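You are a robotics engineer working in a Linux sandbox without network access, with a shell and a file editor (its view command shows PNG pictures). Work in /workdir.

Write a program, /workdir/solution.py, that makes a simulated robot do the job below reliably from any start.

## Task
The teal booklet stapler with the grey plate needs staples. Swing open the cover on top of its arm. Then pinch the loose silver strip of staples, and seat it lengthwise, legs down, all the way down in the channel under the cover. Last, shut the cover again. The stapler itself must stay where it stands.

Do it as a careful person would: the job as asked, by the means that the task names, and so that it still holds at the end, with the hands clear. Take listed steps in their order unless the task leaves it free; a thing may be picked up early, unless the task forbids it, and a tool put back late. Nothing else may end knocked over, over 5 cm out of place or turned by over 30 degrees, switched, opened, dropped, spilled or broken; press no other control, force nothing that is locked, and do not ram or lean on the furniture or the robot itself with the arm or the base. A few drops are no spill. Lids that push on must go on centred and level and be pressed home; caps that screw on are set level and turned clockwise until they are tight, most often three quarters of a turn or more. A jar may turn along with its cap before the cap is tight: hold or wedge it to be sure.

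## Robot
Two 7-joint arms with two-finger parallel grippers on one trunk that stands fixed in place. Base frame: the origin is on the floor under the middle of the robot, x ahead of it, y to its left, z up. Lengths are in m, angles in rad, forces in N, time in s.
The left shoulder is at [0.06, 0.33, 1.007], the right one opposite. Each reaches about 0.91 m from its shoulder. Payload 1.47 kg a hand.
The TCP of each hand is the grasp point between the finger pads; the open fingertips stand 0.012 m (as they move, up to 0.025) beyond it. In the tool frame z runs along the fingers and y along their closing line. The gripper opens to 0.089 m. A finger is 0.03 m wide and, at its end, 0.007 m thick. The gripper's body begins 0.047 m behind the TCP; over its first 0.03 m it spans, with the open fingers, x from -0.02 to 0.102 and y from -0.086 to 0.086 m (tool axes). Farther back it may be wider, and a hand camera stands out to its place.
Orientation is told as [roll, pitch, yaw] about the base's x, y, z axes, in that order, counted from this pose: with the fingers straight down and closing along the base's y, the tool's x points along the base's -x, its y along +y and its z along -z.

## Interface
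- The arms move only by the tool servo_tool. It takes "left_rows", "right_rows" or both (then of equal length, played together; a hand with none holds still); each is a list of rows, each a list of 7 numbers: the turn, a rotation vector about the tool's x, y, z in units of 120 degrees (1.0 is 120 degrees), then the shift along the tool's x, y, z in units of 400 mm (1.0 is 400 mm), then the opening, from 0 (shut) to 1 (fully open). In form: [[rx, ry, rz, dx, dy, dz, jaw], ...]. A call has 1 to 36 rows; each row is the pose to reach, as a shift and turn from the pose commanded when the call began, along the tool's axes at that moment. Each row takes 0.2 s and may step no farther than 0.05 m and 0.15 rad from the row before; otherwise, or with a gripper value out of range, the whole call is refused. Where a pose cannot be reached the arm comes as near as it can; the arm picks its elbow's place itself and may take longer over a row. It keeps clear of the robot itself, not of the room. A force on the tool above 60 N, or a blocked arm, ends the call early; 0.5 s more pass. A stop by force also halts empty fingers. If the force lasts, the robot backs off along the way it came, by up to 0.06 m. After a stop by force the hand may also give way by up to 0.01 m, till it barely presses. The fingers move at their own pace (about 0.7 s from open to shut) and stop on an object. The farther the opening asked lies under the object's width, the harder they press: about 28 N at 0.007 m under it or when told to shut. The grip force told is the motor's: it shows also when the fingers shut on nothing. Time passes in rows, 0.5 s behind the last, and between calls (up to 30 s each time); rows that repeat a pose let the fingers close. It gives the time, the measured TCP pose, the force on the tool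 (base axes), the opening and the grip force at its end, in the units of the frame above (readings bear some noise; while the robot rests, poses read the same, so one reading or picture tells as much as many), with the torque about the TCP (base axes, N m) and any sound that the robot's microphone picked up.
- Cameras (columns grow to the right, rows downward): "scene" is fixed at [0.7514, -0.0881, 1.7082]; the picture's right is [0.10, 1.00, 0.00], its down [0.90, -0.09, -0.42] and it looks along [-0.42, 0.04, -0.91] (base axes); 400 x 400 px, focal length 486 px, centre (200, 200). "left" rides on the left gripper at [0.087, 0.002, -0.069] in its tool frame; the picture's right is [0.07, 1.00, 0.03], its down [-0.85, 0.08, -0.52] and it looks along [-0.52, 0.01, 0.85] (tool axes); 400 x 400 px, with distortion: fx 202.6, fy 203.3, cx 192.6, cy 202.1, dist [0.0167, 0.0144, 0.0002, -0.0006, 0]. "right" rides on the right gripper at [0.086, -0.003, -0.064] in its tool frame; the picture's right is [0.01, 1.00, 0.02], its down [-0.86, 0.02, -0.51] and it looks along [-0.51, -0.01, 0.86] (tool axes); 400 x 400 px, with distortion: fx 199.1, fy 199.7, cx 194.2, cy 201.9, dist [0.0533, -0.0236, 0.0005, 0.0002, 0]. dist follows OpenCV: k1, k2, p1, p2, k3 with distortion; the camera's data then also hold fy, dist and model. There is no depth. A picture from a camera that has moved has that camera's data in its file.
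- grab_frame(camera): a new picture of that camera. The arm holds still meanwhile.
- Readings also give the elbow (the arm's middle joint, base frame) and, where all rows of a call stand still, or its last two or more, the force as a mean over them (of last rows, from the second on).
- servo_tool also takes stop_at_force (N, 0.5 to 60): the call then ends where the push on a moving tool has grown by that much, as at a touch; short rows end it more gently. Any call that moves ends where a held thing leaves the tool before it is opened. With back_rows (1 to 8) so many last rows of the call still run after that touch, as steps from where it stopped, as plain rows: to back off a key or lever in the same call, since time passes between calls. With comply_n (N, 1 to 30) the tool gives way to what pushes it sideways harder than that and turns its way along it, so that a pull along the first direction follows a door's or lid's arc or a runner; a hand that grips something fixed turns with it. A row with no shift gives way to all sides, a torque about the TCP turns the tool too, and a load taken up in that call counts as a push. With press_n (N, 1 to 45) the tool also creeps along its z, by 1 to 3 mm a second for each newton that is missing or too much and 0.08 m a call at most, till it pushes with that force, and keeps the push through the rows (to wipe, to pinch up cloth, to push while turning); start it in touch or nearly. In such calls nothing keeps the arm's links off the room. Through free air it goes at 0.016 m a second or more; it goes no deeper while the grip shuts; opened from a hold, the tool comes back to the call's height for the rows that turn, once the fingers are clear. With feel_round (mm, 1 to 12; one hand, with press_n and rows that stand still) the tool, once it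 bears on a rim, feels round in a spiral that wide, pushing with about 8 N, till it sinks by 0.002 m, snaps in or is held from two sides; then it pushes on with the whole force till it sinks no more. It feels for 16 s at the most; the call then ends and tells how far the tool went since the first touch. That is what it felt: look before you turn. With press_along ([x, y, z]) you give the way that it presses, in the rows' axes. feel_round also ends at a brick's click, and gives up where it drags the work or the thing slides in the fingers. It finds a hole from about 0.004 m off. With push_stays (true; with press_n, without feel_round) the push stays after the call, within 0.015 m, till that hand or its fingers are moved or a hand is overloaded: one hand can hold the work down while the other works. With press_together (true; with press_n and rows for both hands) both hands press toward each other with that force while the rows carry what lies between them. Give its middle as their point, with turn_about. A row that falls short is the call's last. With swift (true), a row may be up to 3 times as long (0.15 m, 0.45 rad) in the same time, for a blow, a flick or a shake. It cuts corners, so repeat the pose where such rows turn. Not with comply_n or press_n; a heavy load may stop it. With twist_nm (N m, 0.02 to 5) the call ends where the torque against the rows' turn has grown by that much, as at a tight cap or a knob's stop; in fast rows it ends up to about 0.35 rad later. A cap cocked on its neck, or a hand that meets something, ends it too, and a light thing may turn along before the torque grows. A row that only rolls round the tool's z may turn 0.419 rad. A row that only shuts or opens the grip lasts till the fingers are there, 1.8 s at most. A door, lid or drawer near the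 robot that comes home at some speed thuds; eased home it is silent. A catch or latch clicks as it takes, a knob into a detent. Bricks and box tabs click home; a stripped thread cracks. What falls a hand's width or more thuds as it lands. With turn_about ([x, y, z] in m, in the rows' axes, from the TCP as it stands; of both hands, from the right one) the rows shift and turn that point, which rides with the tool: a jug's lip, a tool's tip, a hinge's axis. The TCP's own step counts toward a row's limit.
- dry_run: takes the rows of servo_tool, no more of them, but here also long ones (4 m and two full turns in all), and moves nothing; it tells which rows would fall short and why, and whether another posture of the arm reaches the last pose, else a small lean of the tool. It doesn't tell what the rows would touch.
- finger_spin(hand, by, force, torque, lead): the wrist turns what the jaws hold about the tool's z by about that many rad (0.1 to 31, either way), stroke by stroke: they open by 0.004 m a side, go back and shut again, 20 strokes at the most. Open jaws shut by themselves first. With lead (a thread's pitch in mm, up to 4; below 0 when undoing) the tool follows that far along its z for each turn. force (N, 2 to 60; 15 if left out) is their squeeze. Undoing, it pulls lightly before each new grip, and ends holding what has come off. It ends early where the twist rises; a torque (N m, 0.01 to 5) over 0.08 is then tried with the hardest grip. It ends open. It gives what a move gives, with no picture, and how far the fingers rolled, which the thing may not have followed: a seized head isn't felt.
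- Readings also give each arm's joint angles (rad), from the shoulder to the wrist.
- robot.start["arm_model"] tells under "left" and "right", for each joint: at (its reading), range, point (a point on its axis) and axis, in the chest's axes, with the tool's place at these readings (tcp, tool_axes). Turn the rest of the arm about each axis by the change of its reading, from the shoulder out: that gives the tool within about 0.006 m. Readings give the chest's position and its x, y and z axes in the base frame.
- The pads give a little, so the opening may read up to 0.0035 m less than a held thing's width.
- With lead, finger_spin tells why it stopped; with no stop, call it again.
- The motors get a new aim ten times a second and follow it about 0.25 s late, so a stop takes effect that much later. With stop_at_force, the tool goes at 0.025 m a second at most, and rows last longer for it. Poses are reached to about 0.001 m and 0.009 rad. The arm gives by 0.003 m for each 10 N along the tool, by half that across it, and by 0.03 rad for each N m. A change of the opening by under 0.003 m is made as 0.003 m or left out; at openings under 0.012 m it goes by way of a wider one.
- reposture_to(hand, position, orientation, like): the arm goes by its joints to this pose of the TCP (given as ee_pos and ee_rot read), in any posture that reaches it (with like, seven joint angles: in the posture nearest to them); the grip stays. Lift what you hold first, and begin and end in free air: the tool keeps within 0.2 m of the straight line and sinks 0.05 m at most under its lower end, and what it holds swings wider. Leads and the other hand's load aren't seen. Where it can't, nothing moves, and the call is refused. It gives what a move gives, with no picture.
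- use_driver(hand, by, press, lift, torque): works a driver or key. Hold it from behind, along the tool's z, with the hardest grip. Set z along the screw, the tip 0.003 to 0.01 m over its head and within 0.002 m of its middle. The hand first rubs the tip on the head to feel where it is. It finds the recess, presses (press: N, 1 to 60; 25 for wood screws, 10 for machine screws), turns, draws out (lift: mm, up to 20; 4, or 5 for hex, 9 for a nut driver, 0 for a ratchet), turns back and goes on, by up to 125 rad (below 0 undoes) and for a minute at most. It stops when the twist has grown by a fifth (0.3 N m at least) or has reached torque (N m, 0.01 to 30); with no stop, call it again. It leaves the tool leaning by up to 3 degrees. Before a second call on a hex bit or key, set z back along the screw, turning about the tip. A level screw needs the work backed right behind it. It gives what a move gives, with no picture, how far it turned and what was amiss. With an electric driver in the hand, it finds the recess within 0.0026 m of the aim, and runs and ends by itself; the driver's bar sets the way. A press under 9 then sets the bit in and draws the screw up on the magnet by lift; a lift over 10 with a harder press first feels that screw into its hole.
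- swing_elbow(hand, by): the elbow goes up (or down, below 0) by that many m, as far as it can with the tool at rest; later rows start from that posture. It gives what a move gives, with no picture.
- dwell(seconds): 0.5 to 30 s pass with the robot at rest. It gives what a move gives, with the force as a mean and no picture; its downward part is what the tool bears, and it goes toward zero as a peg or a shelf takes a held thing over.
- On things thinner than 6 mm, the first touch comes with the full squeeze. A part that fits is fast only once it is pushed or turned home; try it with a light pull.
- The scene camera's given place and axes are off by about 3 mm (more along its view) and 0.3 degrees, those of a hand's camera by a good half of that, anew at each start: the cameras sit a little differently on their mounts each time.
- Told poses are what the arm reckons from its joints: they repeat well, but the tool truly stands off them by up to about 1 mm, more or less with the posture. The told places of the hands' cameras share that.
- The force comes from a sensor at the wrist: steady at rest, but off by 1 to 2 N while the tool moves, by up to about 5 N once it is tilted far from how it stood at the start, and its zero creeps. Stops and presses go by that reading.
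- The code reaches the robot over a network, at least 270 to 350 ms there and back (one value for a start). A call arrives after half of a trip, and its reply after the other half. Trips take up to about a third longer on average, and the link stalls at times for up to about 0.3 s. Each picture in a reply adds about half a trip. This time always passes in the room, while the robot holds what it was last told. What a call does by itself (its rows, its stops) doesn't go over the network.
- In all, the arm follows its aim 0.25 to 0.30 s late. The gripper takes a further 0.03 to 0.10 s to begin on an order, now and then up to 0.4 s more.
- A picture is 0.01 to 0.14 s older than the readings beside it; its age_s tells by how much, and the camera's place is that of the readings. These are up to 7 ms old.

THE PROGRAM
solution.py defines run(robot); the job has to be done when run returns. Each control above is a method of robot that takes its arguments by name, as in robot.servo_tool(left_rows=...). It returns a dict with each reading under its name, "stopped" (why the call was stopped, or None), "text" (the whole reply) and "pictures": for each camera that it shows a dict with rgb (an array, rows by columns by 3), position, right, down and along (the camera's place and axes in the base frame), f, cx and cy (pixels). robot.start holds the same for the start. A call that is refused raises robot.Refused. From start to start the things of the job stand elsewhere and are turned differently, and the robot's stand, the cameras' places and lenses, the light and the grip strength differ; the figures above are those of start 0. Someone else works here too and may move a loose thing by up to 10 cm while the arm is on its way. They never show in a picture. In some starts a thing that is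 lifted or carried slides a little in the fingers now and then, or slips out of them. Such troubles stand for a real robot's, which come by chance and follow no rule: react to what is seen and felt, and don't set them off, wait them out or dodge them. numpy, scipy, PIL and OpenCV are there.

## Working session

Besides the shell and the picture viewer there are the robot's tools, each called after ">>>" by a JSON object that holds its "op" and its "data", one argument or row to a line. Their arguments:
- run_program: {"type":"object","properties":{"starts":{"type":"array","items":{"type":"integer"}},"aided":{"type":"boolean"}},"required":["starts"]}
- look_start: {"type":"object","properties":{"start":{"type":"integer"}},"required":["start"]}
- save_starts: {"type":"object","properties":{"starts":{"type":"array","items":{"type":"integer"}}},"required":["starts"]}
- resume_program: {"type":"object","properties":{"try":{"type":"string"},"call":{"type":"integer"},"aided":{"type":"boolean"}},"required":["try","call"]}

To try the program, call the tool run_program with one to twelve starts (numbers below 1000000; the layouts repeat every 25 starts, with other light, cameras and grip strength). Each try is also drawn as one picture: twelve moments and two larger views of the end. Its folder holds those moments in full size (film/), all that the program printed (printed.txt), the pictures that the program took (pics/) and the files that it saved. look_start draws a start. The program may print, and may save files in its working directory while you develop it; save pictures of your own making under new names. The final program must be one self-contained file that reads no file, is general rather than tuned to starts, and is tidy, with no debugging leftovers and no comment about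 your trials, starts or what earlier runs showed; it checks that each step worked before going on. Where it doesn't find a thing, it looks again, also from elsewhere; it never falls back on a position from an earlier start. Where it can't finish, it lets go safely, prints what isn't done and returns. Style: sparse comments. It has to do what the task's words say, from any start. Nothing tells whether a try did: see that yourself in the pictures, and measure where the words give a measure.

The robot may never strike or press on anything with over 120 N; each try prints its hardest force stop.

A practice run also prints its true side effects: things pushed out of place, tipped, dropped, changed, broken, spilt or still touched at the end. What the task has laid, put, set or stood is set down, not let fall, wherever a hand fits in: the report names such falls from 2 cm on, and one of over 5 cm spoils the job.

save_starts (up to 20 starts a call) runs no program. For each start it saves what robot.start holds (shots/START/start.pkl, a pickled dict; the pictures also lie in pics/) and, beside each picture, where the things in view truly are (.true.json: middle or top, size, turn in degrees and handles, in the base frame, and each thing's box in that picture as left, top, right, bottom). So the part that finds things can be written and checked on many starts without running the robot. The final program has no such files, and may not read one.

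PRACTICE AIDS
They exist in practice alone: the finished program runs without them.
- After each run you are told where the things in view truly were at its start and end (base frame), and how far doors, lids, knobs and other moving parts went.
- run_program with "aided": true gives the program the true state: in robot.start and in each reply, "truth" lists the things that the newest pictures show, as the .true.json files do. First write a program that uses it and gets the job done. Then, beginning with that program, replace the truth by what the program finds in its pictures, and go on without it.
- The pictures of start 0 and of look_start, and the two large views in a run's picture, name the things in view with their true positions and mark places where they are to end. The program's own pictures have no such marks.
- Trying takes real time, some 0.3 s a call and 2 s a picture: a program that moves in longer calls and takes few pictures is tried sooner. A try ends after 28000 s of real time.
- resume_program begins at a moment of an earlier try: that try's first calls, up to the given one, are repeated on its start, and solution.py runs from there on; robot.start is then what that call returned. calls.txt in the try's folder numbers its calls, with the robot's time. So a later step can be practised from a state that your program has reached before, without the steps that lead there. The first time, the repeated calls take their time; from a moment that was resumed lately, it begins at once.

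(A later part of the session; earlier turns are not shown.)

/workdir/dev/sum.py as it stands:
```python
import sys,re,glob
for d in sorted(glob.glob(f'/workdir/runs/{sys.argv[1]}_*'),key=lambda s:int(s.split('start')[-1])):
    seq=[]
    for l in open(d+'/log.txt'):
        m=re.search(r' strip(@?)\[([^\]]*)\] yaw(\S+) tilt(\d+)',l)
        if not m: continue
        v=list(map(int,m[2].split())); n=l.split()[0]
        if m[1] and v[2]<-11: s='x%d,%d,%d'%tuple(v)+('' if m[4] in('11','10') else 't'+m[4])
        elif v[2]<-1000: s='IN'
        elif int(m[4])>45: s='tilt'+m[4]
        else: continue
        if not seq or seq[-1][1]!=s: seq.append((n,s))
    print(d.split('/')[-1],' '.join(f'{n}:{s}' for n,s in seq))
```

>>> {"op": "run_program", "data": {
  "starts": [5,20,0,7],
  "aided": true
}}

```text
start 5: the program ran to its end; ended at 195 s after 98 calls; force stops 0; side effects: none; picture: runs/089_start5/film.png
truly, at the start (base frame, m): stapler cover middle [0.627, -0.083, 0.858], turned to -0.0 degrees (shut 0.0, open 100.0); strip of staples middle [0.606, 0.124, 0.797], turned -11.0 degrees; stapler magazine top [0.637, -0.084, 0.841], turned 84.0 degrees; bottle of craft paint middle [0.576, -0.266, 0.844], turned -79.0 degrees; stapler arm middle [0.637, -0.084, 0.841], turned to -0.0 degrees (shut 0.0, open 11.0)
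truly, at the end (base frame, m): stapler cover middle [0.624, -0.084, 0.858], turned to -0.0 degrees (shut 0.0, open 100.0); strip of staples middle [80.392, 18.106, -100.003], turned -6.0 degrees; stapler magazine top [0.633, -0.085, 0.841], turned 84.0 degrees; bottle of craft paint middle [0.576, -0.266, 0.844], turned -79.0 degrees
truly, parts that move: stapler cover turns from 0 (shut) to 100 (open) degrees: -0 at the start, -0 to 94 on the way, -0 at the end; stapler arm turns from 0 (shut) to 11 (open) degrees: -0 at the start, -0 to 0.7 on the way, -0 at the end; postal scale tare button slides from 0 (shut) to 2 (open) mm: -0 at the start, -0 to -0 on the way, -0 at the end; tag punch lever turns from 0 (shut) to 22 (open) degrees: -0 at the start, -0 to -0 on the way, -0 at the end; embosser lever turns from 0 (shut) to 20 (open) degrees: -0 at the start, -0 to -0 on the way, -0 at the end
The stapler is loaded and shut.

start 20: the program ran to its end; ended at 241 s after 111 calls; force stops 0; side effects: none; picture: runs/089_start20/film.png
truly, at the start (base frame, m): stapler cover middle [0.573, -0.147, 0.857], turned to -0.0 degrees (shut 0.0, open 100.0); strip of staples middle [0.649, 0.115, 0.796], turned -146.0 degrees; stapler magazine top [0.582, -0.15, 0.84], turned 76.0 degrees; bottle of craft paint middle [0.564, -0.42, 0.842], turned 12.0 degrees; stapler arm middle [0.582, -0.15, 0.839], turned to -0.0 degrees (shut 0.0, open 11.0)
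truly, at the end (base frame, m): stapler cover middle [0.573, -0.147, 0.857], turned to -0.0 degrees (shut 0.0, open 100.0); strip of staples middle [80.944, 15.351, -100.004], turned -14.0 degrees; stapler magazine top [0.582, -0.15, 0.84], turned 75.0 degrees; bottle of craft paint middle [0.564, -0.42, 0.842], turned 12.0 degrees
truly, parts that move: stapler cover turns from 0 (shut) to 100 (open) degrees: -0 at the start, -0 to 96.4 on the way, -0 at the end; stapler arm turns from 0 (shut) to 11 (open) degrees: -0 at the start, -0 to 0.4 on the way, -0 at the end; postal scale tare button slides from 0 (shut) to 2 (open) mm: -0 at the start, -0 to -0 on the way, -0 at the end; tag punch lever turns from 0 (shut) to 22 (open) degrees: -0 at the start, -0 to -0 on the way, -0 at the end; embosser lever turns from 0 (shut) to 20 (open) degrees: -0 at the start, -0 to -0 on the way, -0 at the end
Could not seat the strip: stopped in row 7 (left hand): the held thing left the tool; the commanded pose is now the measured one.
The stapler is loaded and shut.

start 0: the program ran to its end; ended at 187 s after 93 calls; force stops 0; side effects: none; picture: runs/089_start0/film.png
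truly, at the start (base frame, m): stapler cover middle [0.576, -0.078, 0.885], turned to 16.0 degrees (shut 0.0, open 100.0); strip of staples middle [0.545, 0.081, 0.804], turned 35.0 degrees; stapler magazine top [0.594, -0.078, 0.848], turned 91.0 degrees; book middle [0.593, -0.373, 0.901], turned -178.0 degrees; stapler arm middle [0.594, -0.078, 0.848], turned to -0.0 degrees (shut 0.0, open 11.0); milk jug middle [0.655, 0.26, 0.851], turned 159.0 degrees
truly, at the end (base frame, m): stapler cover middle [0.579, -0.078, 0.865], turned to -0.0 degrees (shut 0.0, open 100.0); strip of staples middle [80.638, 17.039, -99.996], turned 1.0 degrees; stapler magazine top [0.589, -0.078, 0.848], turned 91.0 degrees; book middle [0.593, -0.373, 0.901], turned -178.0 degrees
truly, parts that move: stapler cover turns from 0 (shut) to 100 (open) degrees: 16 at the start, -0 to 98.5 on the way, -0 at the end; stapler arm turns from 0 (shut) to 11 (open) degrees: -0 at the start, -0 to 4.1 on the way, -0 at the end; embosser lever turns from 0 (shut) to 20 (open) degrees: -0 at the start, -0 to -0 on the way, -0 at the end; postal scale tare button slides from 0 (shut) to 2 (open) mm: -0 at the start, -0 to -0 on the way, -0 at the end; tag punch lever turns from 0 (shut) to 22 (open) degrees: -0 at the start, -0 to -0 on the way, -0 at the end
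The stapler is loaded and shut.

start 7: the program ran to its end; ended at 185 s after 93 calls; force stops 0; side effects: none; picture: runs/089_start7/film.png
truly, at the start (base frame, m): stapler cover middle [0.58, -0.116, 0.854], turned to -0.0 degrees (shut 0.0, open 100.0); strip of staples middle [0.805, -0.081, 0.793], turned 126.0 degrees; stapler magazine top [0.589, -0.115, 0.838], turned 93.0 degrees; stapler arm middle [0.589, -0.115, 0.837], turned to -0.0 degrees (shut 0.0, open 11.0)
truly, at the end (base frame, m): stapler cover middle [0.58, -0.116, 0.854], turned to -0.0 degrees (shut 0.0, open 100.0); stapler magazine top [0.59, -0.115, 0.838], turned 93.0 degrees
truly, parts that move: stapler cover turns from 0 (shut) to 100 (open) degrees: -0 at the start, -0 to 97.2 on the way, -0 at the end; stapler arm turns from 0 (shut) to 11 (open) degrees: -0 at the start, -0 to 0.6 on the way, -0 at the end; postal scale tare button slides from 0 (shut) to 2 (open) mm: -0 at the start, -0 to -0 on the way, -0 at the end; embosser lever turns from 0 (shut) to 20 (open) degrees: -0 at the start, -0 to -0 on the way, -0 at the end; tag punch lever turns from 0 (shut) to 22 (open) degrees: -0 at the start, -0 to -0 on the way, -0 at the end; bag sealer time dial turns from -90 (shut) to 90 (open) degrees: -90 at the start, -90 to -90 on the way, -90 at the end
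The stapler is loaded and shut.
```

```bash
cd /workdir && cat build.sh && wc -l src/* && python dev/sum.py 089 && cat src/f_job.py
```

```text
#!/bin/sh
cd /workdir
cat src/*.py "$@" > solution.py
python -m py_compile solution.py && rm -rf __pycache__
  130 src/a_geom.py
  175 src/b_stapler.py
  116 src/c_table.py
  132 src/d_strip.py
  168 src/e_hand.py
  494 src/f_job.py
 1215 total
089_start0 73:x99,2,-14 74:x93,2,-14 75:x94,2,-14 83:x93,2,-14 84:IN
089_start5 79:x99,1,-14 90:IN
089_start7 76:x97,-2,-14 77:x91,-1,-14 78:x92,-1,-14 79:x89,-1,-14 80:x88,-1,-14 84:x29,1,-14
089_start20 92:x98,2,-14 93:x98,2,-15 103:IN


# ---------------------------------------------------------------- the job

Stance = collections.namedtuple("Stance", "merit hand heading lean pos rot")
LEVER, WIDE_OPEN, SEAT = 0.14, 96 * DEG, 0.098
ALL_ROUND = np.arange(0, 360, 30) * DEG
LEANS, TURNED_OVER = np.array([35, 45, 55]) * DEG, -22 * DEG
ASTRIDE = LENGTH + 0.012


def bite(lean):
    """Where the pads' corners take the strip so that they fit the channel: behind its middle, over its foot."""
    return 0.009 * np.cos(2 * lean), 0.0105 - 0.009 * np.sin(2 * lean)


def best_first(stances):
    return sorted(stances, key=lambda stance: -stance.merit)


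class Job:
    def __init__(self, robot):
        self.hands = self.left, self.right = Hand(robot, "left"), Hand(robot, "right")
        self.stapler = self.table = self.rolled_from = None
        self.leads = []

    # Looking round

    def survey(self, shift=0.0):
        self.left.width = self.right.width = FULLY_OPEN
        move_both({hand: (np.array([0.40, 0.21 * hand.side, 1.17]), hand.aim_rot) for hand in self.hands})
        views = []
        for row, x in enumerate((0.42, 0.52, 0.62)):
            for y in np.array([0.14, 0.0, -0.14]) * (-1) ** row:
                rot = facing(0, 30 * DEG)
                move_both({hand: (hand.within_reach(np.array([x + shift, y + 0.21 * hand.side, 1.18]), rot), rot)
                           for hand in self.hands})
                views += [hand.look() for hand in self.hands]
        return views

    def find_things(self, attempt):
        views = self.survey(shift=(0.0, -0.06, 0.05)[attempt % 3])
        for hand in self.hands:
            own = [view for view in views if view.hand == hand.name]
            offset = mount_offset(own)
            hand.mount_error = hand.mount_error + offset
            for view in own:
                view.origin = view.origin + view.tool @ offset
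        for guess in stapler_guesses(views, table_height(views)):
            guess[4] = cover_angle(views, guess)
            pose, agreement = fit_stapler(views, guess, [0.02, 0.02, 0.02, 0.2, 0.2])
            if agreement > 0.5:
                self.stapler, self.table = pose, Table(views, pose)
                self.leads = strips_from_afar(views, self.table, pose)
                return
        raise Setback("the stapler was not found")

    def refit(self, views, slack=(0.004, 0.004, 0.001, 0.03, 0.05)):
        pose, agreement = fit_stapler(views, self.stapler, slack, reaches=(10, 7, 5, 3, 2.5))
        if agreement < 0.4:
            raise Setback("the stapler is not as it was last seen")
        self.stapler = pose

    def on_stapler(self, part, point):
        return self.stapler[:3] + part_axes(self.stapler)[part] @ point

    # Getting about

    def other(self, hand):
        return self.right if hand is self.left else self.left

    def room(self, hand, pos, rot, width):
        """The gap between the hand and what stands on the table. The stapler is known best: its gap counts triple."""
        centres, radii = hand.balls(pos, rot, width)
        offsets = centres[:, None] - self.table.obstacles
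        offsets[..., 2] = np.maximum(offsets[..., 2], 0)
        return min(np.min(np.linalg.norm(offsets, axis=-1).min(1, initial=1.0) - radii),
                   3 * np.min(stapler_distance(self.stapler, centres) - radii))

    def ease(self, hand, pos, rot, width):
        """About 1 for a pose with room and reach to spare, below 0 for one without."""
        room, spare = self.room(hand, pos, rot, width), hand.spare_reach(pos, rot)
        return 20 * min(room, 0.04) + 4 * min(spare, 0.05) + 200 * min(room - 0.006, spare - 0.008, 0)

    def stances(self, point, headings, leans, width, hands=None):
        """Ways to bring the corners of the pads to a point."""
        found = []
        for hand, heading, lean in itertools.product(hands or self.hands, headings, leans):
            rot = facing(heading, lean)
            pos = point - rot @ pad_corner(width)
            twist = abs(wrap(heading - hand.bearing(pos)))
            if twist < 112 * DEG and hand.spare_reach(pos, rot) > 0.005:
                merit = self.ease(hand, pos, rot, width) - 0.05 * twist + 0.02 * np.trace(rot.T @ hand.aim_rot)
                found.append(Stance(merit, hand, heading, lean, pos, rot))
        return best_first(found)

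    def travel(self, hand, pos, rot):
        """Go up, across at the lowest level that is clear, and down."""
        def room(poses):
            return min(self.room(hand, *pose, hand.width) for pose in poses)

        ends = [(hand.aim, hand.aim_rot), (pos, rot)]
        lowest, safe = max(hand.aim[2], pos[2]), self.table.z + 0.32
        for level in [*np.arange(lowest, safe, 0.02), max(lowest, safe)]:
            stops = [(hand.within_reach(np.array([*p[:2], level]), r), r) for p, r in ends]
            poses = [(hand.within_reach(p, r), r) for p, r in hand.path(stops + ends[1:], step=0.03)]
            if room(poses) >= min(0.04, room(ends) - 0.004):
                break
        if not hand.can_follow(poses):
            stops = [(hand.within_reach(np.array([*p[:2], max(lowest, safe)]), r), r) for p, r in ends]
            hand.move(*stops[0])
            hand.unwind(*stops[1])
            poses = hand.path(ends[1:], step=0.03)
        hand.follow(poses)

    def park(self, hand):
        home = np.array([0.36, 0.42 * hand.side, 1.17]), facing(0, 15 * DEG)
        if np.linalg.norm(hand.aim - home[0]) > 0.02:
            self.travel(hand, *home)
        if abs(hand.joints[4]) > 90 * DEG:
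            hand.unwind(*home)

    def hover(self, stance, height, width):
        hand = stance.hand
        self.park(self.other(hand))
        hand.width = width
        self.travel(hand, hand.within_reach(stance.pos + height * Z, stance.rot), stance.rot)
        return hand

    def withdraw(self):
        """Let go, and take both hands away."""
        for hand in sorted(self.hands, key=lambda hand: -hand.pos[2]):
            try:
                hand.relax()
                if hand.width > 0 and hand.opening > hand.width + 0.002:
                    hand.grip(min(hand.opening + 0.012, FULLY_OPEN))
                if self.table:
                    if hand.pos[2] < self.table.z + 0.25:
                        hand.move(hand.within_reach(hand.aim - 0.04 * hand.rot[:, 2], hand.aim_rot), step=0.015)
                    self.park(hand)
            except (Setback, hand.robot.Refused) as reason:
                print(f"The {hand.name} hand stopped on its way back: {reason}.")

    # The cover

    def cover_axes(self, angle):
        return part_axes([*self.stapler[:4], angle])["cover"]

    def hold_pose(self, hand):
        heading = self.stapler[3]
        rot = turn(turn(Z, heading) @ X, -33 * DEG * hand.side) @ facing(heading + 15 * DEG * hand.side)
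        return self.on_stapler("base", (0.178, 0.027 * hand.side, PLATE_TOP + 0.006)) - TIP * rot[:, 2], rot

    def pinch_pose(self, angle, back=0.0):
        rot = facing(self.stapler[3], 35 * DEG + 0.75 * max(angle - 55 * DEG, 0))
        return self.stapler[:3] + LEVER * self.cover_axes(angle)[:, 0] - (0.017 + back) * rot[:, 2], rot

    def pinched_angle(self, hand):
        x, _, z = (hand.pos + 0.017 * hand.rot[:, 2] - self.stapler[:3]) @ self.cover_axes(0)
        return np.arctan2(z, x)

    def hook_pose(self, hand, ahead=0.0):
        """The shut fingers slanting in under the cover's lip from the side."""
        rot = self.cover_axes(0) @ facing(-90 * DEG * hand.side, 62 * DEG)
        return self.on_stapler("arm", (0.156 + ahead, 0.0155 * hand.side, -0.009)) - rot @ (0.015, 0, 0.012), rot

    def stroke_pose(self, angle):
        """The shut fingertips lying against the top of the cover, and near its end once it is nearly shut."""
        rot, axes = facing(self.stapler[3], 35 * DEG), self.cover_axes(angle)
        along = np.interp(angle, [6 * DEG, 22 * DEG], [0.157, 0.135])
        tip = axes @ (along, 0, 0.0065 + 0.015 * abs(rot[:, 0] @ axes[:, 2]))
        return self.stapler[:3] + tip - TIP * rot[:, 2], rot

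    def above_hold(self, hand):
        return self.on_stapler("base", (0.09, 0.115 * hand.side, 0.25))

    def above_cover(self, hand):
        return self.on_stapler("base", (-0.08, 0.03 * hand.side, 0.27))

    def hold_plate(self, holder):
        self.park(self.other(holder))
        pos, rot = self.hold_pose(holder)
        holder.width = 0.0
        holder.follow(holder.path([(self.above_hold(holder), rot), (pos + 0.1 * Z, rot)]))
        self.refit([holder.look()])
        pos, rot = self.hold_pose(holder)
        holder.move(pos + 0.012 * Z, rot, step=0.02)
        holder.tare = holder.force
        if not holder.touch(-0.025 * Z, force=3, step=0.002):
            raise Setback("the plate was not felt")
        for force in (8, 18, 32):
            holder.push(-force * Z)

    def release_plate(self, holder):
        holder.relax()
        stops = holder.aim - 0.05 * holder.rot[:, 2], self.above_hold(holder)
        holder.follow(holder.path([(pos, holder.aim_rot) for pos in stops]))

    def pull_catch(self, worker):
        """Pull up harder and harder until the hand gets away."""
        up = self.cover_axes(self.stapler[4])[:, 2]
        start = worker.pos @ up
        for pull in np.arange(3, 46, 3):
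            if pull > 20:
                self.other(worker).push(-min(1.6 * pull, 48) * Z)
            worker.push(pull * up)
            if worker.pos @ up > start + 0.007:
                return
        raise Setback("the cover does not give")

    def pry_catch(self):
        """Free a stiff catch from below, where the fingers need no grip."""
        worker = max(self.hands, key=lambda hand: self.ease(hand, *self.hook_pose(hand, 0.025), 0.0))
        self.hold_plate(self.other(worker))
        worker.width = 0.0
        pos, rot = self.hook_pose(worker)
        self.travel(worker, pos - 0.05 * rot[:, 2], rot)
        self.refit([worker.look()])
        worker.settle(*self.hook_pose(worker))
        worker.tare = worker.force
        if worker.touch(0.012 * self.cover_axes(0)[:, 2]):
            self.pull_catch(worker)
        worker.relax()
        worker.move(worker.aim - 0.05 * rot[:, 2], step=0.015)
        views = [worker.look()]
        self.park(worker)
        self.release_plate(self.other(worker))
        self.see_cover(views + [self.other(worker).look()])

    def see_cover(self, views):
        self.stapler[4] = cover_angle(views, self.stapler)
        self.refit(views)

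    def open_cover(self, attempt):
        if attempt:
            self.find_things(attempt)
            if self.stapler[4] < 4 * DEG:
                self.pry_catch()
        if self.stapler[4] > 90 * DEG:
            return
        holder, worker = self.hands
        if min(holder.spare_reach(*self.hold_pose(holder)), worker.spare_reach(*self.pinch_pose(0))) < 0.015:
            holder, worker = worker, holder
        self.hold_plate(holder)
        pos, rot = self.pinch_pose(self.stapler[4], back=0.05)
        worker.width = 0.046
        worker.follow(worker.path([(self.above_cover(worker), rot), (pos, rot)]))
        self.refit([worker.look()])
        worker.move(*self.pinch_pose(self.stapler[4]), step=0.012)
        worker.tare = worker.force
        worker.grip(0.023)
        if not 0.029 < worker.opening < 0.036:
            raise Setback("the fingers missed the cover")
        self.pull_catch(worker)
        worker.follow(worker.path(map(self.pinch_pose, np.linspace(self.pinched_angle(worker), WIDE_OPEN, 28)[1:])))
        self.stapler[4] = self.pinched_angle(worker)
        worker.relax()
        worker.grip(0.05)
        worker.move(worker.aim - 0.05 * worker.rot[:, 2], step=0.02)
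        views = [worker.look()]
        worker.move(self.above_cover(worker))
        self.park(worker)
        self.release_plate(holder)
        self.see_cover(views + [holder.look()])
        if self.stapler[4] < 88 * DEG:
            raise Setback("the cover did not stay open")

    def shut_cover(self, attempt):
        """Stroke the cover down and press it home, without a jolt that would set the strip sliding."""
        hand = max(self.hands, key=lambda hand: hand.spare_reach(*self.stroke_pose(0)))
        self.park(self.other(hand))
        start = self.stapler[4] + 6 * DEG
        pos, rot = self.stroke_pose(start + 6 * DEG)
        hand.width = 0.0
        self.travel(hand, self.above_cover(hand), rot)
        hand.follow(hand.path([(pos + 0.05 * Z, rot), self.stroke_pose(start)]))
        hand.follow(hand.path(map(self.stroke_pose, np.arange(4 * DEG, start, 3 * DEG)[::-1])))
        self.stapler[4] = 0.0
        hand.tare, rest = hand.force, hand.aim
        for press in np.arange(32, 50, 4):
            hand.push(-press * Z, step=0.008)
            if clicked := "click" in hand.text:
                break
        hand.move(rest, step=0.002)
        hand.move(rest + 0.05 * Z, step=0.015)
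        self.travel(hand, self.on_stapler("base", (0.12, 0.1 * hand.side, 0.09)),
                    facing(self.stapler[3] - 60 * DEG * hand.side, 45 * DEG))
        self.see_cover([hand.look()])
        if self.stapler[4] > (4 if clicked else 1) * DEG:
            raise Setback("the cover did not latch")

    # The strip

    def channel_pose(self, hand, lean, height, x=SEAT, aside=0.0, width=LENGTH):
        """The hand leaning in from its own side, with the corners of its pads this high over the channel's floor."""
        rot = part_axes(self.stapler)["arm"] @ facing(-90 * DEG * hand.side, lean)
        point = self.on_stapler("arm", (x, hand.side * bite(lean)[0] + aside, FLOOR + height))
        return point - rot @ pad_corner(width), rot

    def over_floor(self, hand):
        return (hand.corner() - self.stapler[:3]) @ part_axes(self.stapler)["arm"][:, 2] - FLOOR

    def channel_ease(self, grasp):
        return self.ease(grasp.hand, *self.channel_pose(grasp.hand, grasp.lean, 0.024), ASTRIDE)

    def grasps(self, strip):
        """Ways to pinch the strip by its ends."""
        if np.ptp(floor_level(self.stapler, footprint(strip))) > 0:
            return []
        found = []
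        for heading, lean in itertools.product(strip.yaw + np.array([90, -90]) * DEG, LEANS):
            behind, over = bite(lean)
            for grasp in self.stances(strip.foot + turn(Z, heading) @ (-behind, 0, over), [heading], [lean], ASTRIDE):
                if strip.lie == LEGS_DOWN:
                    bonus = max(self.channel_ease(grasp), 0) - 0.3 * abs(lean - 43 * DEG)
                else:
                    bonus = 0.6 * lean + 0.5 * (self.rolled_from is not None and np.cos(heading - self.rolled_from) > 0)
                if grasp.merit > 0:
                    found.append(grasp._replace(merit=grasp.merit + bonus))
        return best_first(found)

    def handiness(self, strip):
        return max((grasp.merit for grasp in self.grasps(strip)), default=0.0)

    def sight_strip(self):
        """Look from near at each place where the strip may lie."""
        while self.leads:
            lead = self.leads[0]
            close = [(grasp, 0.06, 0.03) for grasp in self.grasps(lead)[:1] if lead.score > 0]
            wide = [(stance, 0.0, 0.13) for stance in self.stances(lead.foot + 0.19 * Z, ALL_ROUND, [0, 0.3], 0.09)[:1]]
            for stance, height, radius in close + wide:
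                view = self.hover(stance, height, FULLY_OPEN).look()
                strip = strip_from_near(view, self.table, self.stapler, lead.foot, radius)
                if strip.score > 0.55:
                    self.leads = [strip]
                    return strip
            self.leads.pop(0)
        raise Setback("the strip was not found")

    def drag(self, strip):
        """Slide the strip under a fingertip to where it can be pinched."""
        plans, levels = [], floor_level(self.stapler, footprint(strip))
        for heading, length in itertools.product(ALL_ROUND + self.stapler[3], (0.04, 0.08)):
            shift = length * turn(Z, heading)[:, 0]
            way = floor_level(self.stapler, footprint(strip) + np.linspace(0, shift[:2], 20)[:, None])
            goal = strip._replace(foot=np.array([*(strip.foot + shift)[:2], self.table.z + way[-1].max()]))
            if np.all(way <= levels):
                bare = 1.0 if way[-1].max() else self.table.bare(goal.foot)
                away = min(stapler_distance(self.stapler, goal.foot + 0.04 * Z), 0.08)
                plans.append((self.handiness(goal) + 2 * bare + 5 * away - 2 * length, shift, goal))
        _, shift, goal = max(plans, key=lambda plan: plan[0], default=(0, None, None))
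        stances = self.stances(strip.foot + 0.012 * Z, ALL_ROUND, [15 * DEG, *LEANS], 0.0)
        if goal is None or not stances:
            raise Setback("the strip is out of reach")
        stance = max(stances, key=lambda s: s.merit + self.ease(s.hand, s.pos + shift, s.rot, 0.0))
        hand = self.hover(stance, 0.012, 0.0)
        hand.tare = hand.force
        hand.touch(-0.03 * Z)
        hand.push(-4 * Z)
        hand.move(hand.aim + shift - (hand.corner()[2] - goal.foot[2] - HEIGHT) * Z * (np.ptp(levels) > 0), step=0.005)
        hand.move(hand.aim + 0.02 * Z, step=0.01)
        self.leads = [goal]

    def reach_strip(self):
        """Bring the open fingers just over the strip, wherever it lies by then."""
        strip = self.sight_strip()
        for _ in range(8):
            grasps = self.grasps(strip)
            if not grasps:
                self.drag(strip)
                strip = self.sight_strip()
                continue
            grasp = grasps[0]
            view = self.hover(grasp, 0.016, ASTRIDE + 0.008).look()
            seen = strip_from_near(view, self.table, self.stapler, strip.foot, 0.02)
            if seen.lie == LEGS_DOWN and hollowness(view, seen) > 0.12:
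                seen = seen._replace(lie=LEGS_UP)
            if seen.score < 0.45:
                strip = self.sight_strip()
            elif seen.lie != strip.lie or np.linalg.norm(seen.foot - strip.foot) > 0.006:
                strip = seen
            else:
                spin = turn(Z, wrap(seen.yaw - strip.yaw, np.pi))
                return seen, grasp._replace(pos=seen.foot + spin @ (grasp.pos - strip.foot), rot=spin @ grasp.rot)
        raise Setback("the strip could not be got at")

    def lift_strip(self, grasp):
        hand = grasp.hand
        hand.width = ASTRIDE
        hand.settle(grasp.pos + 0.008 * Z, grasp.rot)
        if not hand.touch(-0.018 * Z) or hand.pos[2] > grasp.pos[2] + 0.001:
            raise Setback("the fingers did not come down beside the strip")
        hand.move(hand.aim + (bite(grasp.lean)[1] + (tip_length(LENGTH) - tip_length(ASTRIDE)) * np.cos(grasp.lean)) * Z)
        hand.grip(LENGTH - 0.005)
        hand.move(hand.within_reach(hand.aim + 0.02 * Z, grasp.rot), step=0.008)
        self.check_held(hand)

    def holds(self, hand):
        return hand.width < LENGTH and abs(hand.opening - LENGTH) < 0.0025

    def check_held(self, hand):
        if not self.holds(hand):
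            raise Setback("the strip is not in the fingers")

    def set_down(self, strip, grasp):
        """Lay the strip where it is easy to pinch; a quarter turn further over unless its legs point down."""
        hand, rolling, options = grasp.hand, strip.lie != LEGS_DOWN, []
        for x, y in itertools.product((0.03, 0.09, 0.15), (-0.2, -0.14, 0.14, 0.2, 0.26)):
            foot = self.on_stapler("base", (x, y, FOOT))
            worth = 3 * self.table.bare(foot) - np.linalg.norm(foot - hand.pos)
            for stance in self.stances(foot, ALL_ROUND, [TURNED_OVER if rolling else grasp.lean], ASTRIDE, [hand]):
                there = strip._replace(foot=foot, yaw=stance.heading + np.pi / 2)
                options.append((worth + stance.merit + self.handiness(there), stance, there))
        _, stance, there = max(options, key=lambda option: option[0], default=(0, grasp, strip))
        self.hover(stance, 0.03, hand.width)
        self.check_held(hand)
        hand.touch(-0.035 * Z)
        hand.grip(ASTRIDE + 0.008)
        hand.move(hand.aim + 0.03 * Z)
        self.leads, self.rolled_from = [there], stance.heading if rolling else None

    def lay_in(self, grasp):
        """Set the strip on the channel's floor. A drop would set it sliding down the slope."""
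        hand = grasp.hand
        self.travel(hand, *self.channel_pose(hand, grasp.lean, 0.026))
        self.refit([hand.look()])
        forward, _, up = part_axes(self.stapler)["arm"].T
        for aside in (0.0, 0.0025, -0.0025, 0.005, -0.005):
            self.check_held(hand)
            hand.settle(*self.channel_pose(hand, grasp.lean, 0.018, aside=aside * hand.side))
            if hand.touch(-0.022 * up) and self.over_floor(hand) < 0.0065:
                break
        else:
            raise Setback("the strip does not go down into the channel")
        self.check_held(hand)
        hand.grip(ASTRIDE)
        hand.move(hand.aim + 0.001 * up)
        hand.move(hand.aim - 0.003 * forward, step=0.001)
        hand.move(hand.aim + 0.03 * up, step=0.005)

    def fell_into_channel(self, hand):
        """Feel with the shut fingertips whether the strip lies flat in the channel."""
        hand.width = 0.0
        _, across, up = part_axes(self.stapler)["arm"].T
        for x in (0.105, 0.052):
            pos, rot = self.channel_pose(hand, LEANS[0], 0.026, x, width=0.0)
            tilted = turn(across, 10 * DEG) @ rot
            self.travel(hand, pos + (rot - tilted) @ pad_corner(0.0), tilted)
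            hand.touch(-0.028 * up, force=3)
            level = self.over_floor(hand)
            hand.move(hand.aim + 0.025 * up, step=0.002)
            if abs(level - HEIGHT - 0.001) < 0.002:
                return True
        return False

    def seat_strip(self, attempt):
        if not self.leads:
            self.find_things(attempt)
        for _ in range(6):
            strip, grasp = self.reach_strip()
            hand = grasp.hand
            self.lift_strip(grasp)
            try:
                if strip.lie == LEGS_DOWN and self.channel_ease(grasp) > 0.3:
                    return self.lay_in(grasp)
                self.set_down(strip, grasp)
            except Setback:
                if self.holds(hand):
                    self.set_down(strip, grasp)
                    raise
                self.leads, self.rolled_from = [Strip(0.0, np.array([*hand.corner()[:2], self.table.z]))], None
                if over_stapler(self.stapler, hand.corner()[:2], 0.01)[1] and self.fell_into_channel(hand):
                    return
                raise
        raise Setback("the strip could not be taken legs down")


def run(robot):
    job = Job(robot)
    steps = [("find the stapler", job.find_things, 3), ("open the cover", job.open_cover, 3),
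             ("seat the strip", job.seat_strip, 7), ("shut the cover", job.shut_cover, 3)]
    for done, (name, step, attempts) in enumerate(steps):
        for attempt in range(attempts):
            try:
                step(attempt)
                break
            except (Setback, robot.Refused) as reason:
                print(f"Could not {name}: {reason}.")
                job.withdraw()
        else:
            print("Not done: " + ", ".join(step[0] for step in steps[done:]) + ".")
            return
    job.withdraw()
    print("The stapler is loaded and shut.")
```

```bash
cd /workdir && cat src/e_hand.py src/d_strip.py
```

```text
# ---------------------------------------------------------------- the hands

FULLY_OPEN, TIP = 0.0889, 0.0257


class Setback(Exception):
    """A step did not go as planned."""


def facing(heading, lean=0.0, roll=0.0):
    """Tool axes with the camera toward the heading, and the fingers leaning that way from straight down."""
    return turn(Z, heading) @ turn(Y, -lean) @ turn(X, roll + np.pi)


def pad_corner(width):
    """The lowest point of a leaning hand: midway between the corners of its pads."""
    return np.array([-0.015, 0.0, tip_length(width)])


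def hand_balls(width):
    """The hand as balls: x, y, z in the tool's axes, and radius."""
    gap, tip = width / 2, tip_length(width)
    half = [(x, gap + 0.0035, tip - z, 0.0035) for x in (-0.012, 0, 0.012) for z in (0.003, 0.014, 0.026)]
    half += [(-0.012, gap / 3, tip - 0.003, 0.0035), (0, gap + 0.006, tip - 0.025, 0.011),
             (0, gap + 0.009, tip - 0.05, 0.018), (0, gap + 0.025, tip - 0.07, 0.02), (0, 0.02, -0.085, 0.04)]
    body = [(0.08, 0, -0.068, 0.027), (0, 0, -0.13, 0.045), (0, 0, -0.18, 0.05), (0, 0, -0.24, 0.05)]
    return np.vstack([half, np.multiply(half, [1, -1, 1, 1]), body])


class Hand:
    def __init__(self, robot, name):
        self.robot, self.name = robot, name
        self.side = 1 if name == "left" else -1
        self.shoulder = np.array([0.06, 0.33 * self.side, 1.007])
        self.mount_error, self.tare = np.zeros(3), np.zeros(3)
        self.read(robot.start)
        self.aim, self.aim_rot, self.width = self.pos, self.rot, FULLY_OPEN

    def read(self, reply):
        self.pos = np.array(reply[self.name + "_ee_pos"], float)
        self.rot = Rotation.from_euler("xyz", reply[self.name + "_ee_rot"]).as_matrix() @ facing(np.pi)
        self.force = np.array(reply[self.name + "_wrist_force"], float)
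        self.opening, self.joints = reply[self.name + "_opening"], reply[self.name + "_joint angles"]
        self.text = reply.get("text") or ""

    def look(self):
        return View(self.robot.grab_frame(camera=self.name)["pictures"][self.name], self)

    def corner(self):
        return self.pos + self.rot @ pad_corner(self.opening)

    def bearing(self, pos):
        return np.arctan2(pos[1] - self.shoulder[1], pos[0] - self.shoulder[0])

    def wrist(self, pos, rot):
        back = pos - 0.247 * rot[:, 2]
        return back + 0.076 * unit(rot[:, :2] @ ((self.shoulder - back) @ rot[:, :2]))

    def spare_reach(self, pos, rot):
        return 0.649 - np.linalg.norm(self.wrist(pos, rot) - self.shoulder)

    def within_reach(self, pos, rot):
        """The place, drawn toward the shoulder as far as needed."""
        inward = -turn(Z, self.bearing(pos))[:, 0]
        places = (pos + gap * inward for gap in np.arange(0, 0.4, 0.002))
        return next((place for place in places if self.spare_reach(place, rot) > 0.004), pos)

    def balls(self, pos, rot, width):
        """Centres and radii of balls that cover the hand and the forearm."""
        local, wrist = hand_balls(width), self.wrist(pos, rot)
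        rise = np.sqrt(max(0.33 ** 2 - np.sum((wrist - self.shoulder) ** 2) / 4, 0))
        forearm = 0.75 * wrist + 0.25 * self.shoulder + 0.4 * rise * Z
        return np.vstack([pos + local[:, :3] @ rot.T, wrist, forearm]), np.r_[local[:, 3], 0.05, 0.05]

    def _angles(self, pos, rot):
        heading, pitch, roll = Rotation.from_matrix(rot @ turn(X, np.pi)).as_euler("ZYX")
        middle = self.bearing(pos) - 0.2 * self.side
        return middle + wrap(heading - middle), -pitch, roll

    def path(self, stops, step=0.04, rows=1):
        """Poses on straight lines through the stops, turning the way that the wrist allows."""
        poses = [(self.aim, self.aim_rot)]
        for stop in stops:
            a, b = (np.r_[pose[0], self._angles(*pose)] for pose in (poses[-1], stop))
            heading, lean, roll = abs(b - a)[3:]
            count = int(max(np.linalg.norm((b - a)[:3]) / step, np.hypot(heading + roll, lean) / 0.13)) + 1
            poses += [(p[:3], facing(*p[3:])) for p in np.linspace(a, b, max(count, rows) + 1)[1:]]
        return poses[1:]

    def rows(self, poses):
        return [np.r_[Rotation.from_matrix(self.aim_rot.T @ rot).as_rotvec() / (120 * DEG),
                      (pos - self.aim) @ self.aim_rot / 0.4, self.width / FULLY_OPEN].tolist() for pos, rot in poses]

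    def can_follow(self, poses):
        some = poses[::-(len(poses) // 36 + 1)][::-1]
        return "fall short" not in self.robot.dry_run(**{self.name + "_rows": self.rows(some)})["text"]

    def follow(self, poses):
        servo({self: poses})

    def move(self, pos, rot=None, step=0.04):
        self.follow(self.path([(pos, self.aim_rot if rot is None else rot)], step))

    def unwind(self, pos, rot):
        """Go to a pose in free air by the joints, ending with the elbow up and the wrist unflipped."""
        angles = Rotation.from_matrix(rot @ facing(np.pi).T).as_euler("xyz")
        reply = self.robot.reposture_to(hand=self.name, position=pos.tolist(), orientation=angles.tolist(),
                                        like=[-self.side * self.bearing(pos), -0.3, 0.0, 1.9, 0.0, 1.3, 0.0])
        self.read(reply)
        self.aim, self.aim_rot = self.pos, self.rot
        if reply["stopped"]:
            raise Setback(reply["stopped"])

    def settle(self, pos, rot):
        """Move, then take out what the arm is off by."""
        self.move(pos, rot, step=0.01)
        for gain in (1.0, 0.6):
            if np.linalg.norm((pos - self.pos)[:2]) > 0.0006:
                self.move(self.aim + gain * (pos - self.pos))

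    def grip(self, width):
        self.width = width
        self.follow([(self.aim, self.aim_rot)])

    def touch(self, shift, force=2.0, step=0.001):
        """Advance until something is felt; tells whether it was."""
        start, way = self.aim, unit(shift)
        rot = self.aim_rot
        try:
            servo({self: self.path([(start + shift, rot)], step)}, stop_at_force=force)
        except Setback as reason:
            if "force" not in str(reason):
                raise
            self.aim, self.aim_rot = start + way * ((self.pos - start) @ way), rot
            return True
        return False

    def push(self, force, step=0.003):
        """Tension the arm so that the tool pushes with about this force."""
        axes = turn(Z, self.bearing(self.pos))
        give = axes @ np.array([[0.6, 0, 0.34], [0, 0.5, 0], [0.34, 0, 0.83]]) @ axes.T / 1000
        poses = self.path([(self.aim + give @ (force + self.force - self.tare), self.aim_rot)], step)
        self.follow(poses + 3 * poses[-1:])

    def relax(self):
        if np.linalg.norm(self.aim - self.pos) > 0.003:
            self.move(self.pos, step=0.005)


def servo(paths, **options):
    """Play one path for each hand given."""
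    robot = next(iter(paths)).robot
    for first in range(0, max(map(len, paths.values())), 36):
        parts = {hand: poses[first:first + 36] for hand, poses in paths.items()}
        reply = robot.servo_tool(**{hand.name + "_rows": hand.rows(part) for hand, part in parts.items()}, **options)
        trouble = reply["stopped"] or ("out of reach" in reply["text"] and "a pose was out of reach")
        for hand, part in parts.items():
            hand.read(reply)
            hand.aim, hand.aim_rot = (hand.pos, hand.rot) if trouble else part[-1]
        if trouble:
            raise Setback(trouble)


def move_both(goals):
    rows = max(len(hand.path([goal])) for hand, goal in goals.items())
    servo({hand: hand.path([goal], rows=rows) for hand, goal in goals.items()})


# ---------------------------------------------------------------- the strip of staples

LENGTH, WIDTH, HEIGHT = 0.052, 0.013, 0.006
LEGS_DOWN, ON_SIDE, LEGS_UP = "legs down", "on its side", "legs up"
Strip = collections.namedtuple("Strip", "score foot yaw lie", defaults=[0.0, LEGS_DOWN])


def footprint(strip):
    spots = np.array(list(itertools.product(np.linspace(-0.027, 0.027, 19), (-0.007, 0.007))))
    return strip.foot[:2] + spots @ turn(Z, strip.yaw)[:2, :2].T


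def best_places(rate, grid, z, count):
    """The places and headings that a function of the heading rates best."""
    yaws = np.arange(0, 180, 4) * DEG
    best, heading = np.full(grid.xy.shape[:2], -1.0), np.zeros(grid.xy.shape[:2])
    for yaw in yaws:
        score = rate(yaw)
        heading[score > best] = yaw
        best = np.maximum(best, score)
    found = []
    for _ in range(count):
        cell = np.unravel_index(np.argmax(best), best.shape)
        found.append(Strip(best[cell], np.array([*grid.xy[cell], z]), heading[cell]))
        best[np.linalg.norm(grid.xy - grid.xy[cell], axis=-1) < 0.05] = -1
    return found


def patch_means(image, patches, yaw, step):
    image = image.astype(np.float32)
    return np.array([cv2.filter2D(image, -1, patch_kernel([(*patch, 1)], yaw, step)) for patch in patches])


def strips_from_afar(views, table, stapler, count=4):
    """Small grey bars on bare wood, the likeliest first."""
    grid = Grid((0.33, -0.55), (0.88, 0.6), 0.002)
    rgb, seen = top_views(views, grid.at(table.z + HEIGHT))
    grey, off = (masked_median(np.array(a), seen) for a in zip(*map(table.greyness, views, rgb)))
    silver = np.clip(np.minimum(grey, 2.6 - grey) - 2 * np.maximum(off - 0.45, 0), -0.2, 1)
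    silver[np.any(over_stapler(stapler, grid.xy, 0.003), 0)] = -1
    strange = np.minimum(np.maximum(grey, off - 0.3), 1.5)
    a, b = LENGTH / 2, WIDTH / 2
    inner = [(0.002 - a, 0, -0.0045, 0.0045), (0, a - 0.002, -0.0045, 0.0045)]
    outer = [(-a, a, b + 0.002, b + 0.008), (-a, a, -b - 0.008, -b - 0.002),
             (a + 0.002, a + 0.01, -b, b), (-a - 0.01, -a - 0.002, -b, b)]

    def rate(yaw):
        around = patch_means(strange, outer, yaw, grid.step)
        return patch_means(silver, inner, yaw, grid.step).min(0) - 0.5 * around.max(0) - 0.5 * around.mean(0)

    return best_places(rate, grid, table.z, count)


def strip_outline(view, table, stapler, grid, z, size, allowed):
    """The plain patch that is edged all round like the top of the strip, lying at level z."""
    rgb, seen = view.colours(grid.at(z + size[1]))
    looks = np.log(rgb + 12) + 2 * chroma(rgb)
    slopes = np.stack([ndimage.gaussian_filter(looks, (0.9, 0.9, 0), order) for order in ((1, 0, 0), (0, 1, 0))], -1)
    hidden = np.isin(first_hit(stapler, view.origin, grid.at(z + size[1])), [ARM, COVER])
    seen = ndimage.binary_erosion(seen & ~hidden, iterations=3)
    busy = np.where(seen, np.tanh(np.linalg.norm(slopes, axis=(-1, -2)) / 0.1), 0.7)
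    grey, off = table.greyness(view, rgb)
    a, b, rim = LENGTH / 2, size[0] / 2, 0.0008
    core = [(0.004 - a, a - 0.004, -max(b - 0.0035, rim), max(b - 0.0035, rim))]
    sides = [(x0, x1, y - rim, y + rim) for y in (-b, b) for x0, x1 in ((0.001 - a, 0), (0, a - 0.001))]
    ends = [(x - rim, x + rim, 0.001 - b, b - 0.001) for x in (-a, a)]
    beside = [(-a, a, y - 0.002, y + 0.002) for y in (-b - 0.005, b + 0.005)]

    def rate(yaw):
        along, across = np.moveaxis(np.linalg.norm(slopes @ turn(Z, yaw)[:2, :2], axis=-2), -1, 0)
        edges = np.concatenate([patch_means(np.where(seen, np.tanh((p - q) / 0.05), 0.3), patches, yaw, grid.step)
                                for p, q, patches in ((across, along, sides), (along, across, ends))])
        score = 0.5 * edges.min(0) + 0.5 * edges.mean(0) - 0.5 * patch_means(busy, core, yaw, grid.step)[0]
        score -= patch_means(np.clip(np.maximum(off - 0.7, grey - 2.2), 0, 0.5), core, yaw, grid.step)[0]
        if z == table.z:
            inside, *around = patch_means(grey, core + beside, yaw, grid.step)
            score -= np.clip(0.35 - inside + np.min(around, 0), 0, 0.3)
        return np.where(allowed, score, -1)

    return best_places(rate, grid, z, 1)[0]


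def top_colours(view, strip, height, spots):
    """The colours at spots (along, across) of the strip's top."""
    rgb, seen = view.colours(strip.foot + height * Z + spots @ turn(Z, strip.yaw)[:, :2].T)
    return np.log(rgb + 12) + 2 * chroma(rgb), seen


def sharpen(view, strip, size):
    """Shift and turn the outline until the steps of colour across it are greatest."""
    a, b = LENGTH / 2, size[0] / 2
    edges = [((x - 0.005, y), (x + 0.005, y), (0, 1)) for x in (-0.018, -0.006, 0.006, 0.018) for y in (-b, b)]
    edges += [((x, 0.001 - b), (x, b - 0.001), (1, 0)) for x in (-a, a)]
    spots = np.array([[np.linspace(start, end, 12) + np.multiply(across, gap) for start, end, across in edges]
                      for gap in (-0.0006, 0.0006)])

    def moved(change):
        return strip._replace(foot=strip.foot + [change[0], change[1], 0], yaw=strip.yaw + change[2] / a)

    def blur(change):
        looks, seen = top_colours(view, moved(change), size[1], spots)
        steps = ((looks[0] - looks[1]) * seen.all(0)[..., None]).mean(1)
        return -np.sqrt(np.linalg.norm(steps, axis=-1) + 0.02).sum()

    simplex = np.vstack([np.zeros(3), 0.0005 * np.eye(3)])
    return moved(optimize.fmin(blur, simplex[0], initial_simplex=simplex, xtol=2e-5, ftol=1e-3, disp=False))


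def hollowness(view, strip):
    """How plainly a dark line runs just inside both ends, as it does when the legs point up."""
    spots = np.array(list(itertools.product(np.arange(0.019, 0.0261, 0.00025), np.linspace(-0.004, 0.004, 9))))
    depths = []
    for end in (1, -1):
        profile = top_colours(view, strip, HEIGHT, spots * end)[0].reshape(-1, 27).mean(1)
        rims = np.minimum(np.maximum.accumulate(profile), np.maximum.accumulate(profile[::-1])[::-1])
        depths.append(np.max(rims - profile))
    return np.mean(depths)


def strip_from_near(view, table, stapler, centre, radius):
    """The best match within a radius: flat or on its side, on the table or on the plate."""
    grid = Grid(centre[:2] - radius - 0.035, centre[:2] + radius + 0.035, 0.001)
    plate, base = over_stapler(stapler, grid.xy)
    near = (np.linalg.norm(grid.xy - centre[:2], axis=-1) < radius) & ~base
    floors = [(table.z, near & ~plate), (table.z + PLATE_TOP - FOOT, near & plate)]
    sizes = {LEGS_DOWN: (WIDTH, HEIGHT), ON_SIDE: (HEIGHT, WIDTH)}
    found = [strip_outline(view, table, stapler, grid, z, size, allowed)._replace(lie=lie)
             for z, allowed in floors if allowed.any() for lie, size in sizes.items()]
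    strip = max(found + [Strip(-1.0, centre)], key=lambda strip: strip.score)
    return sharpen(view, strip, sizes[strip.lie])
```

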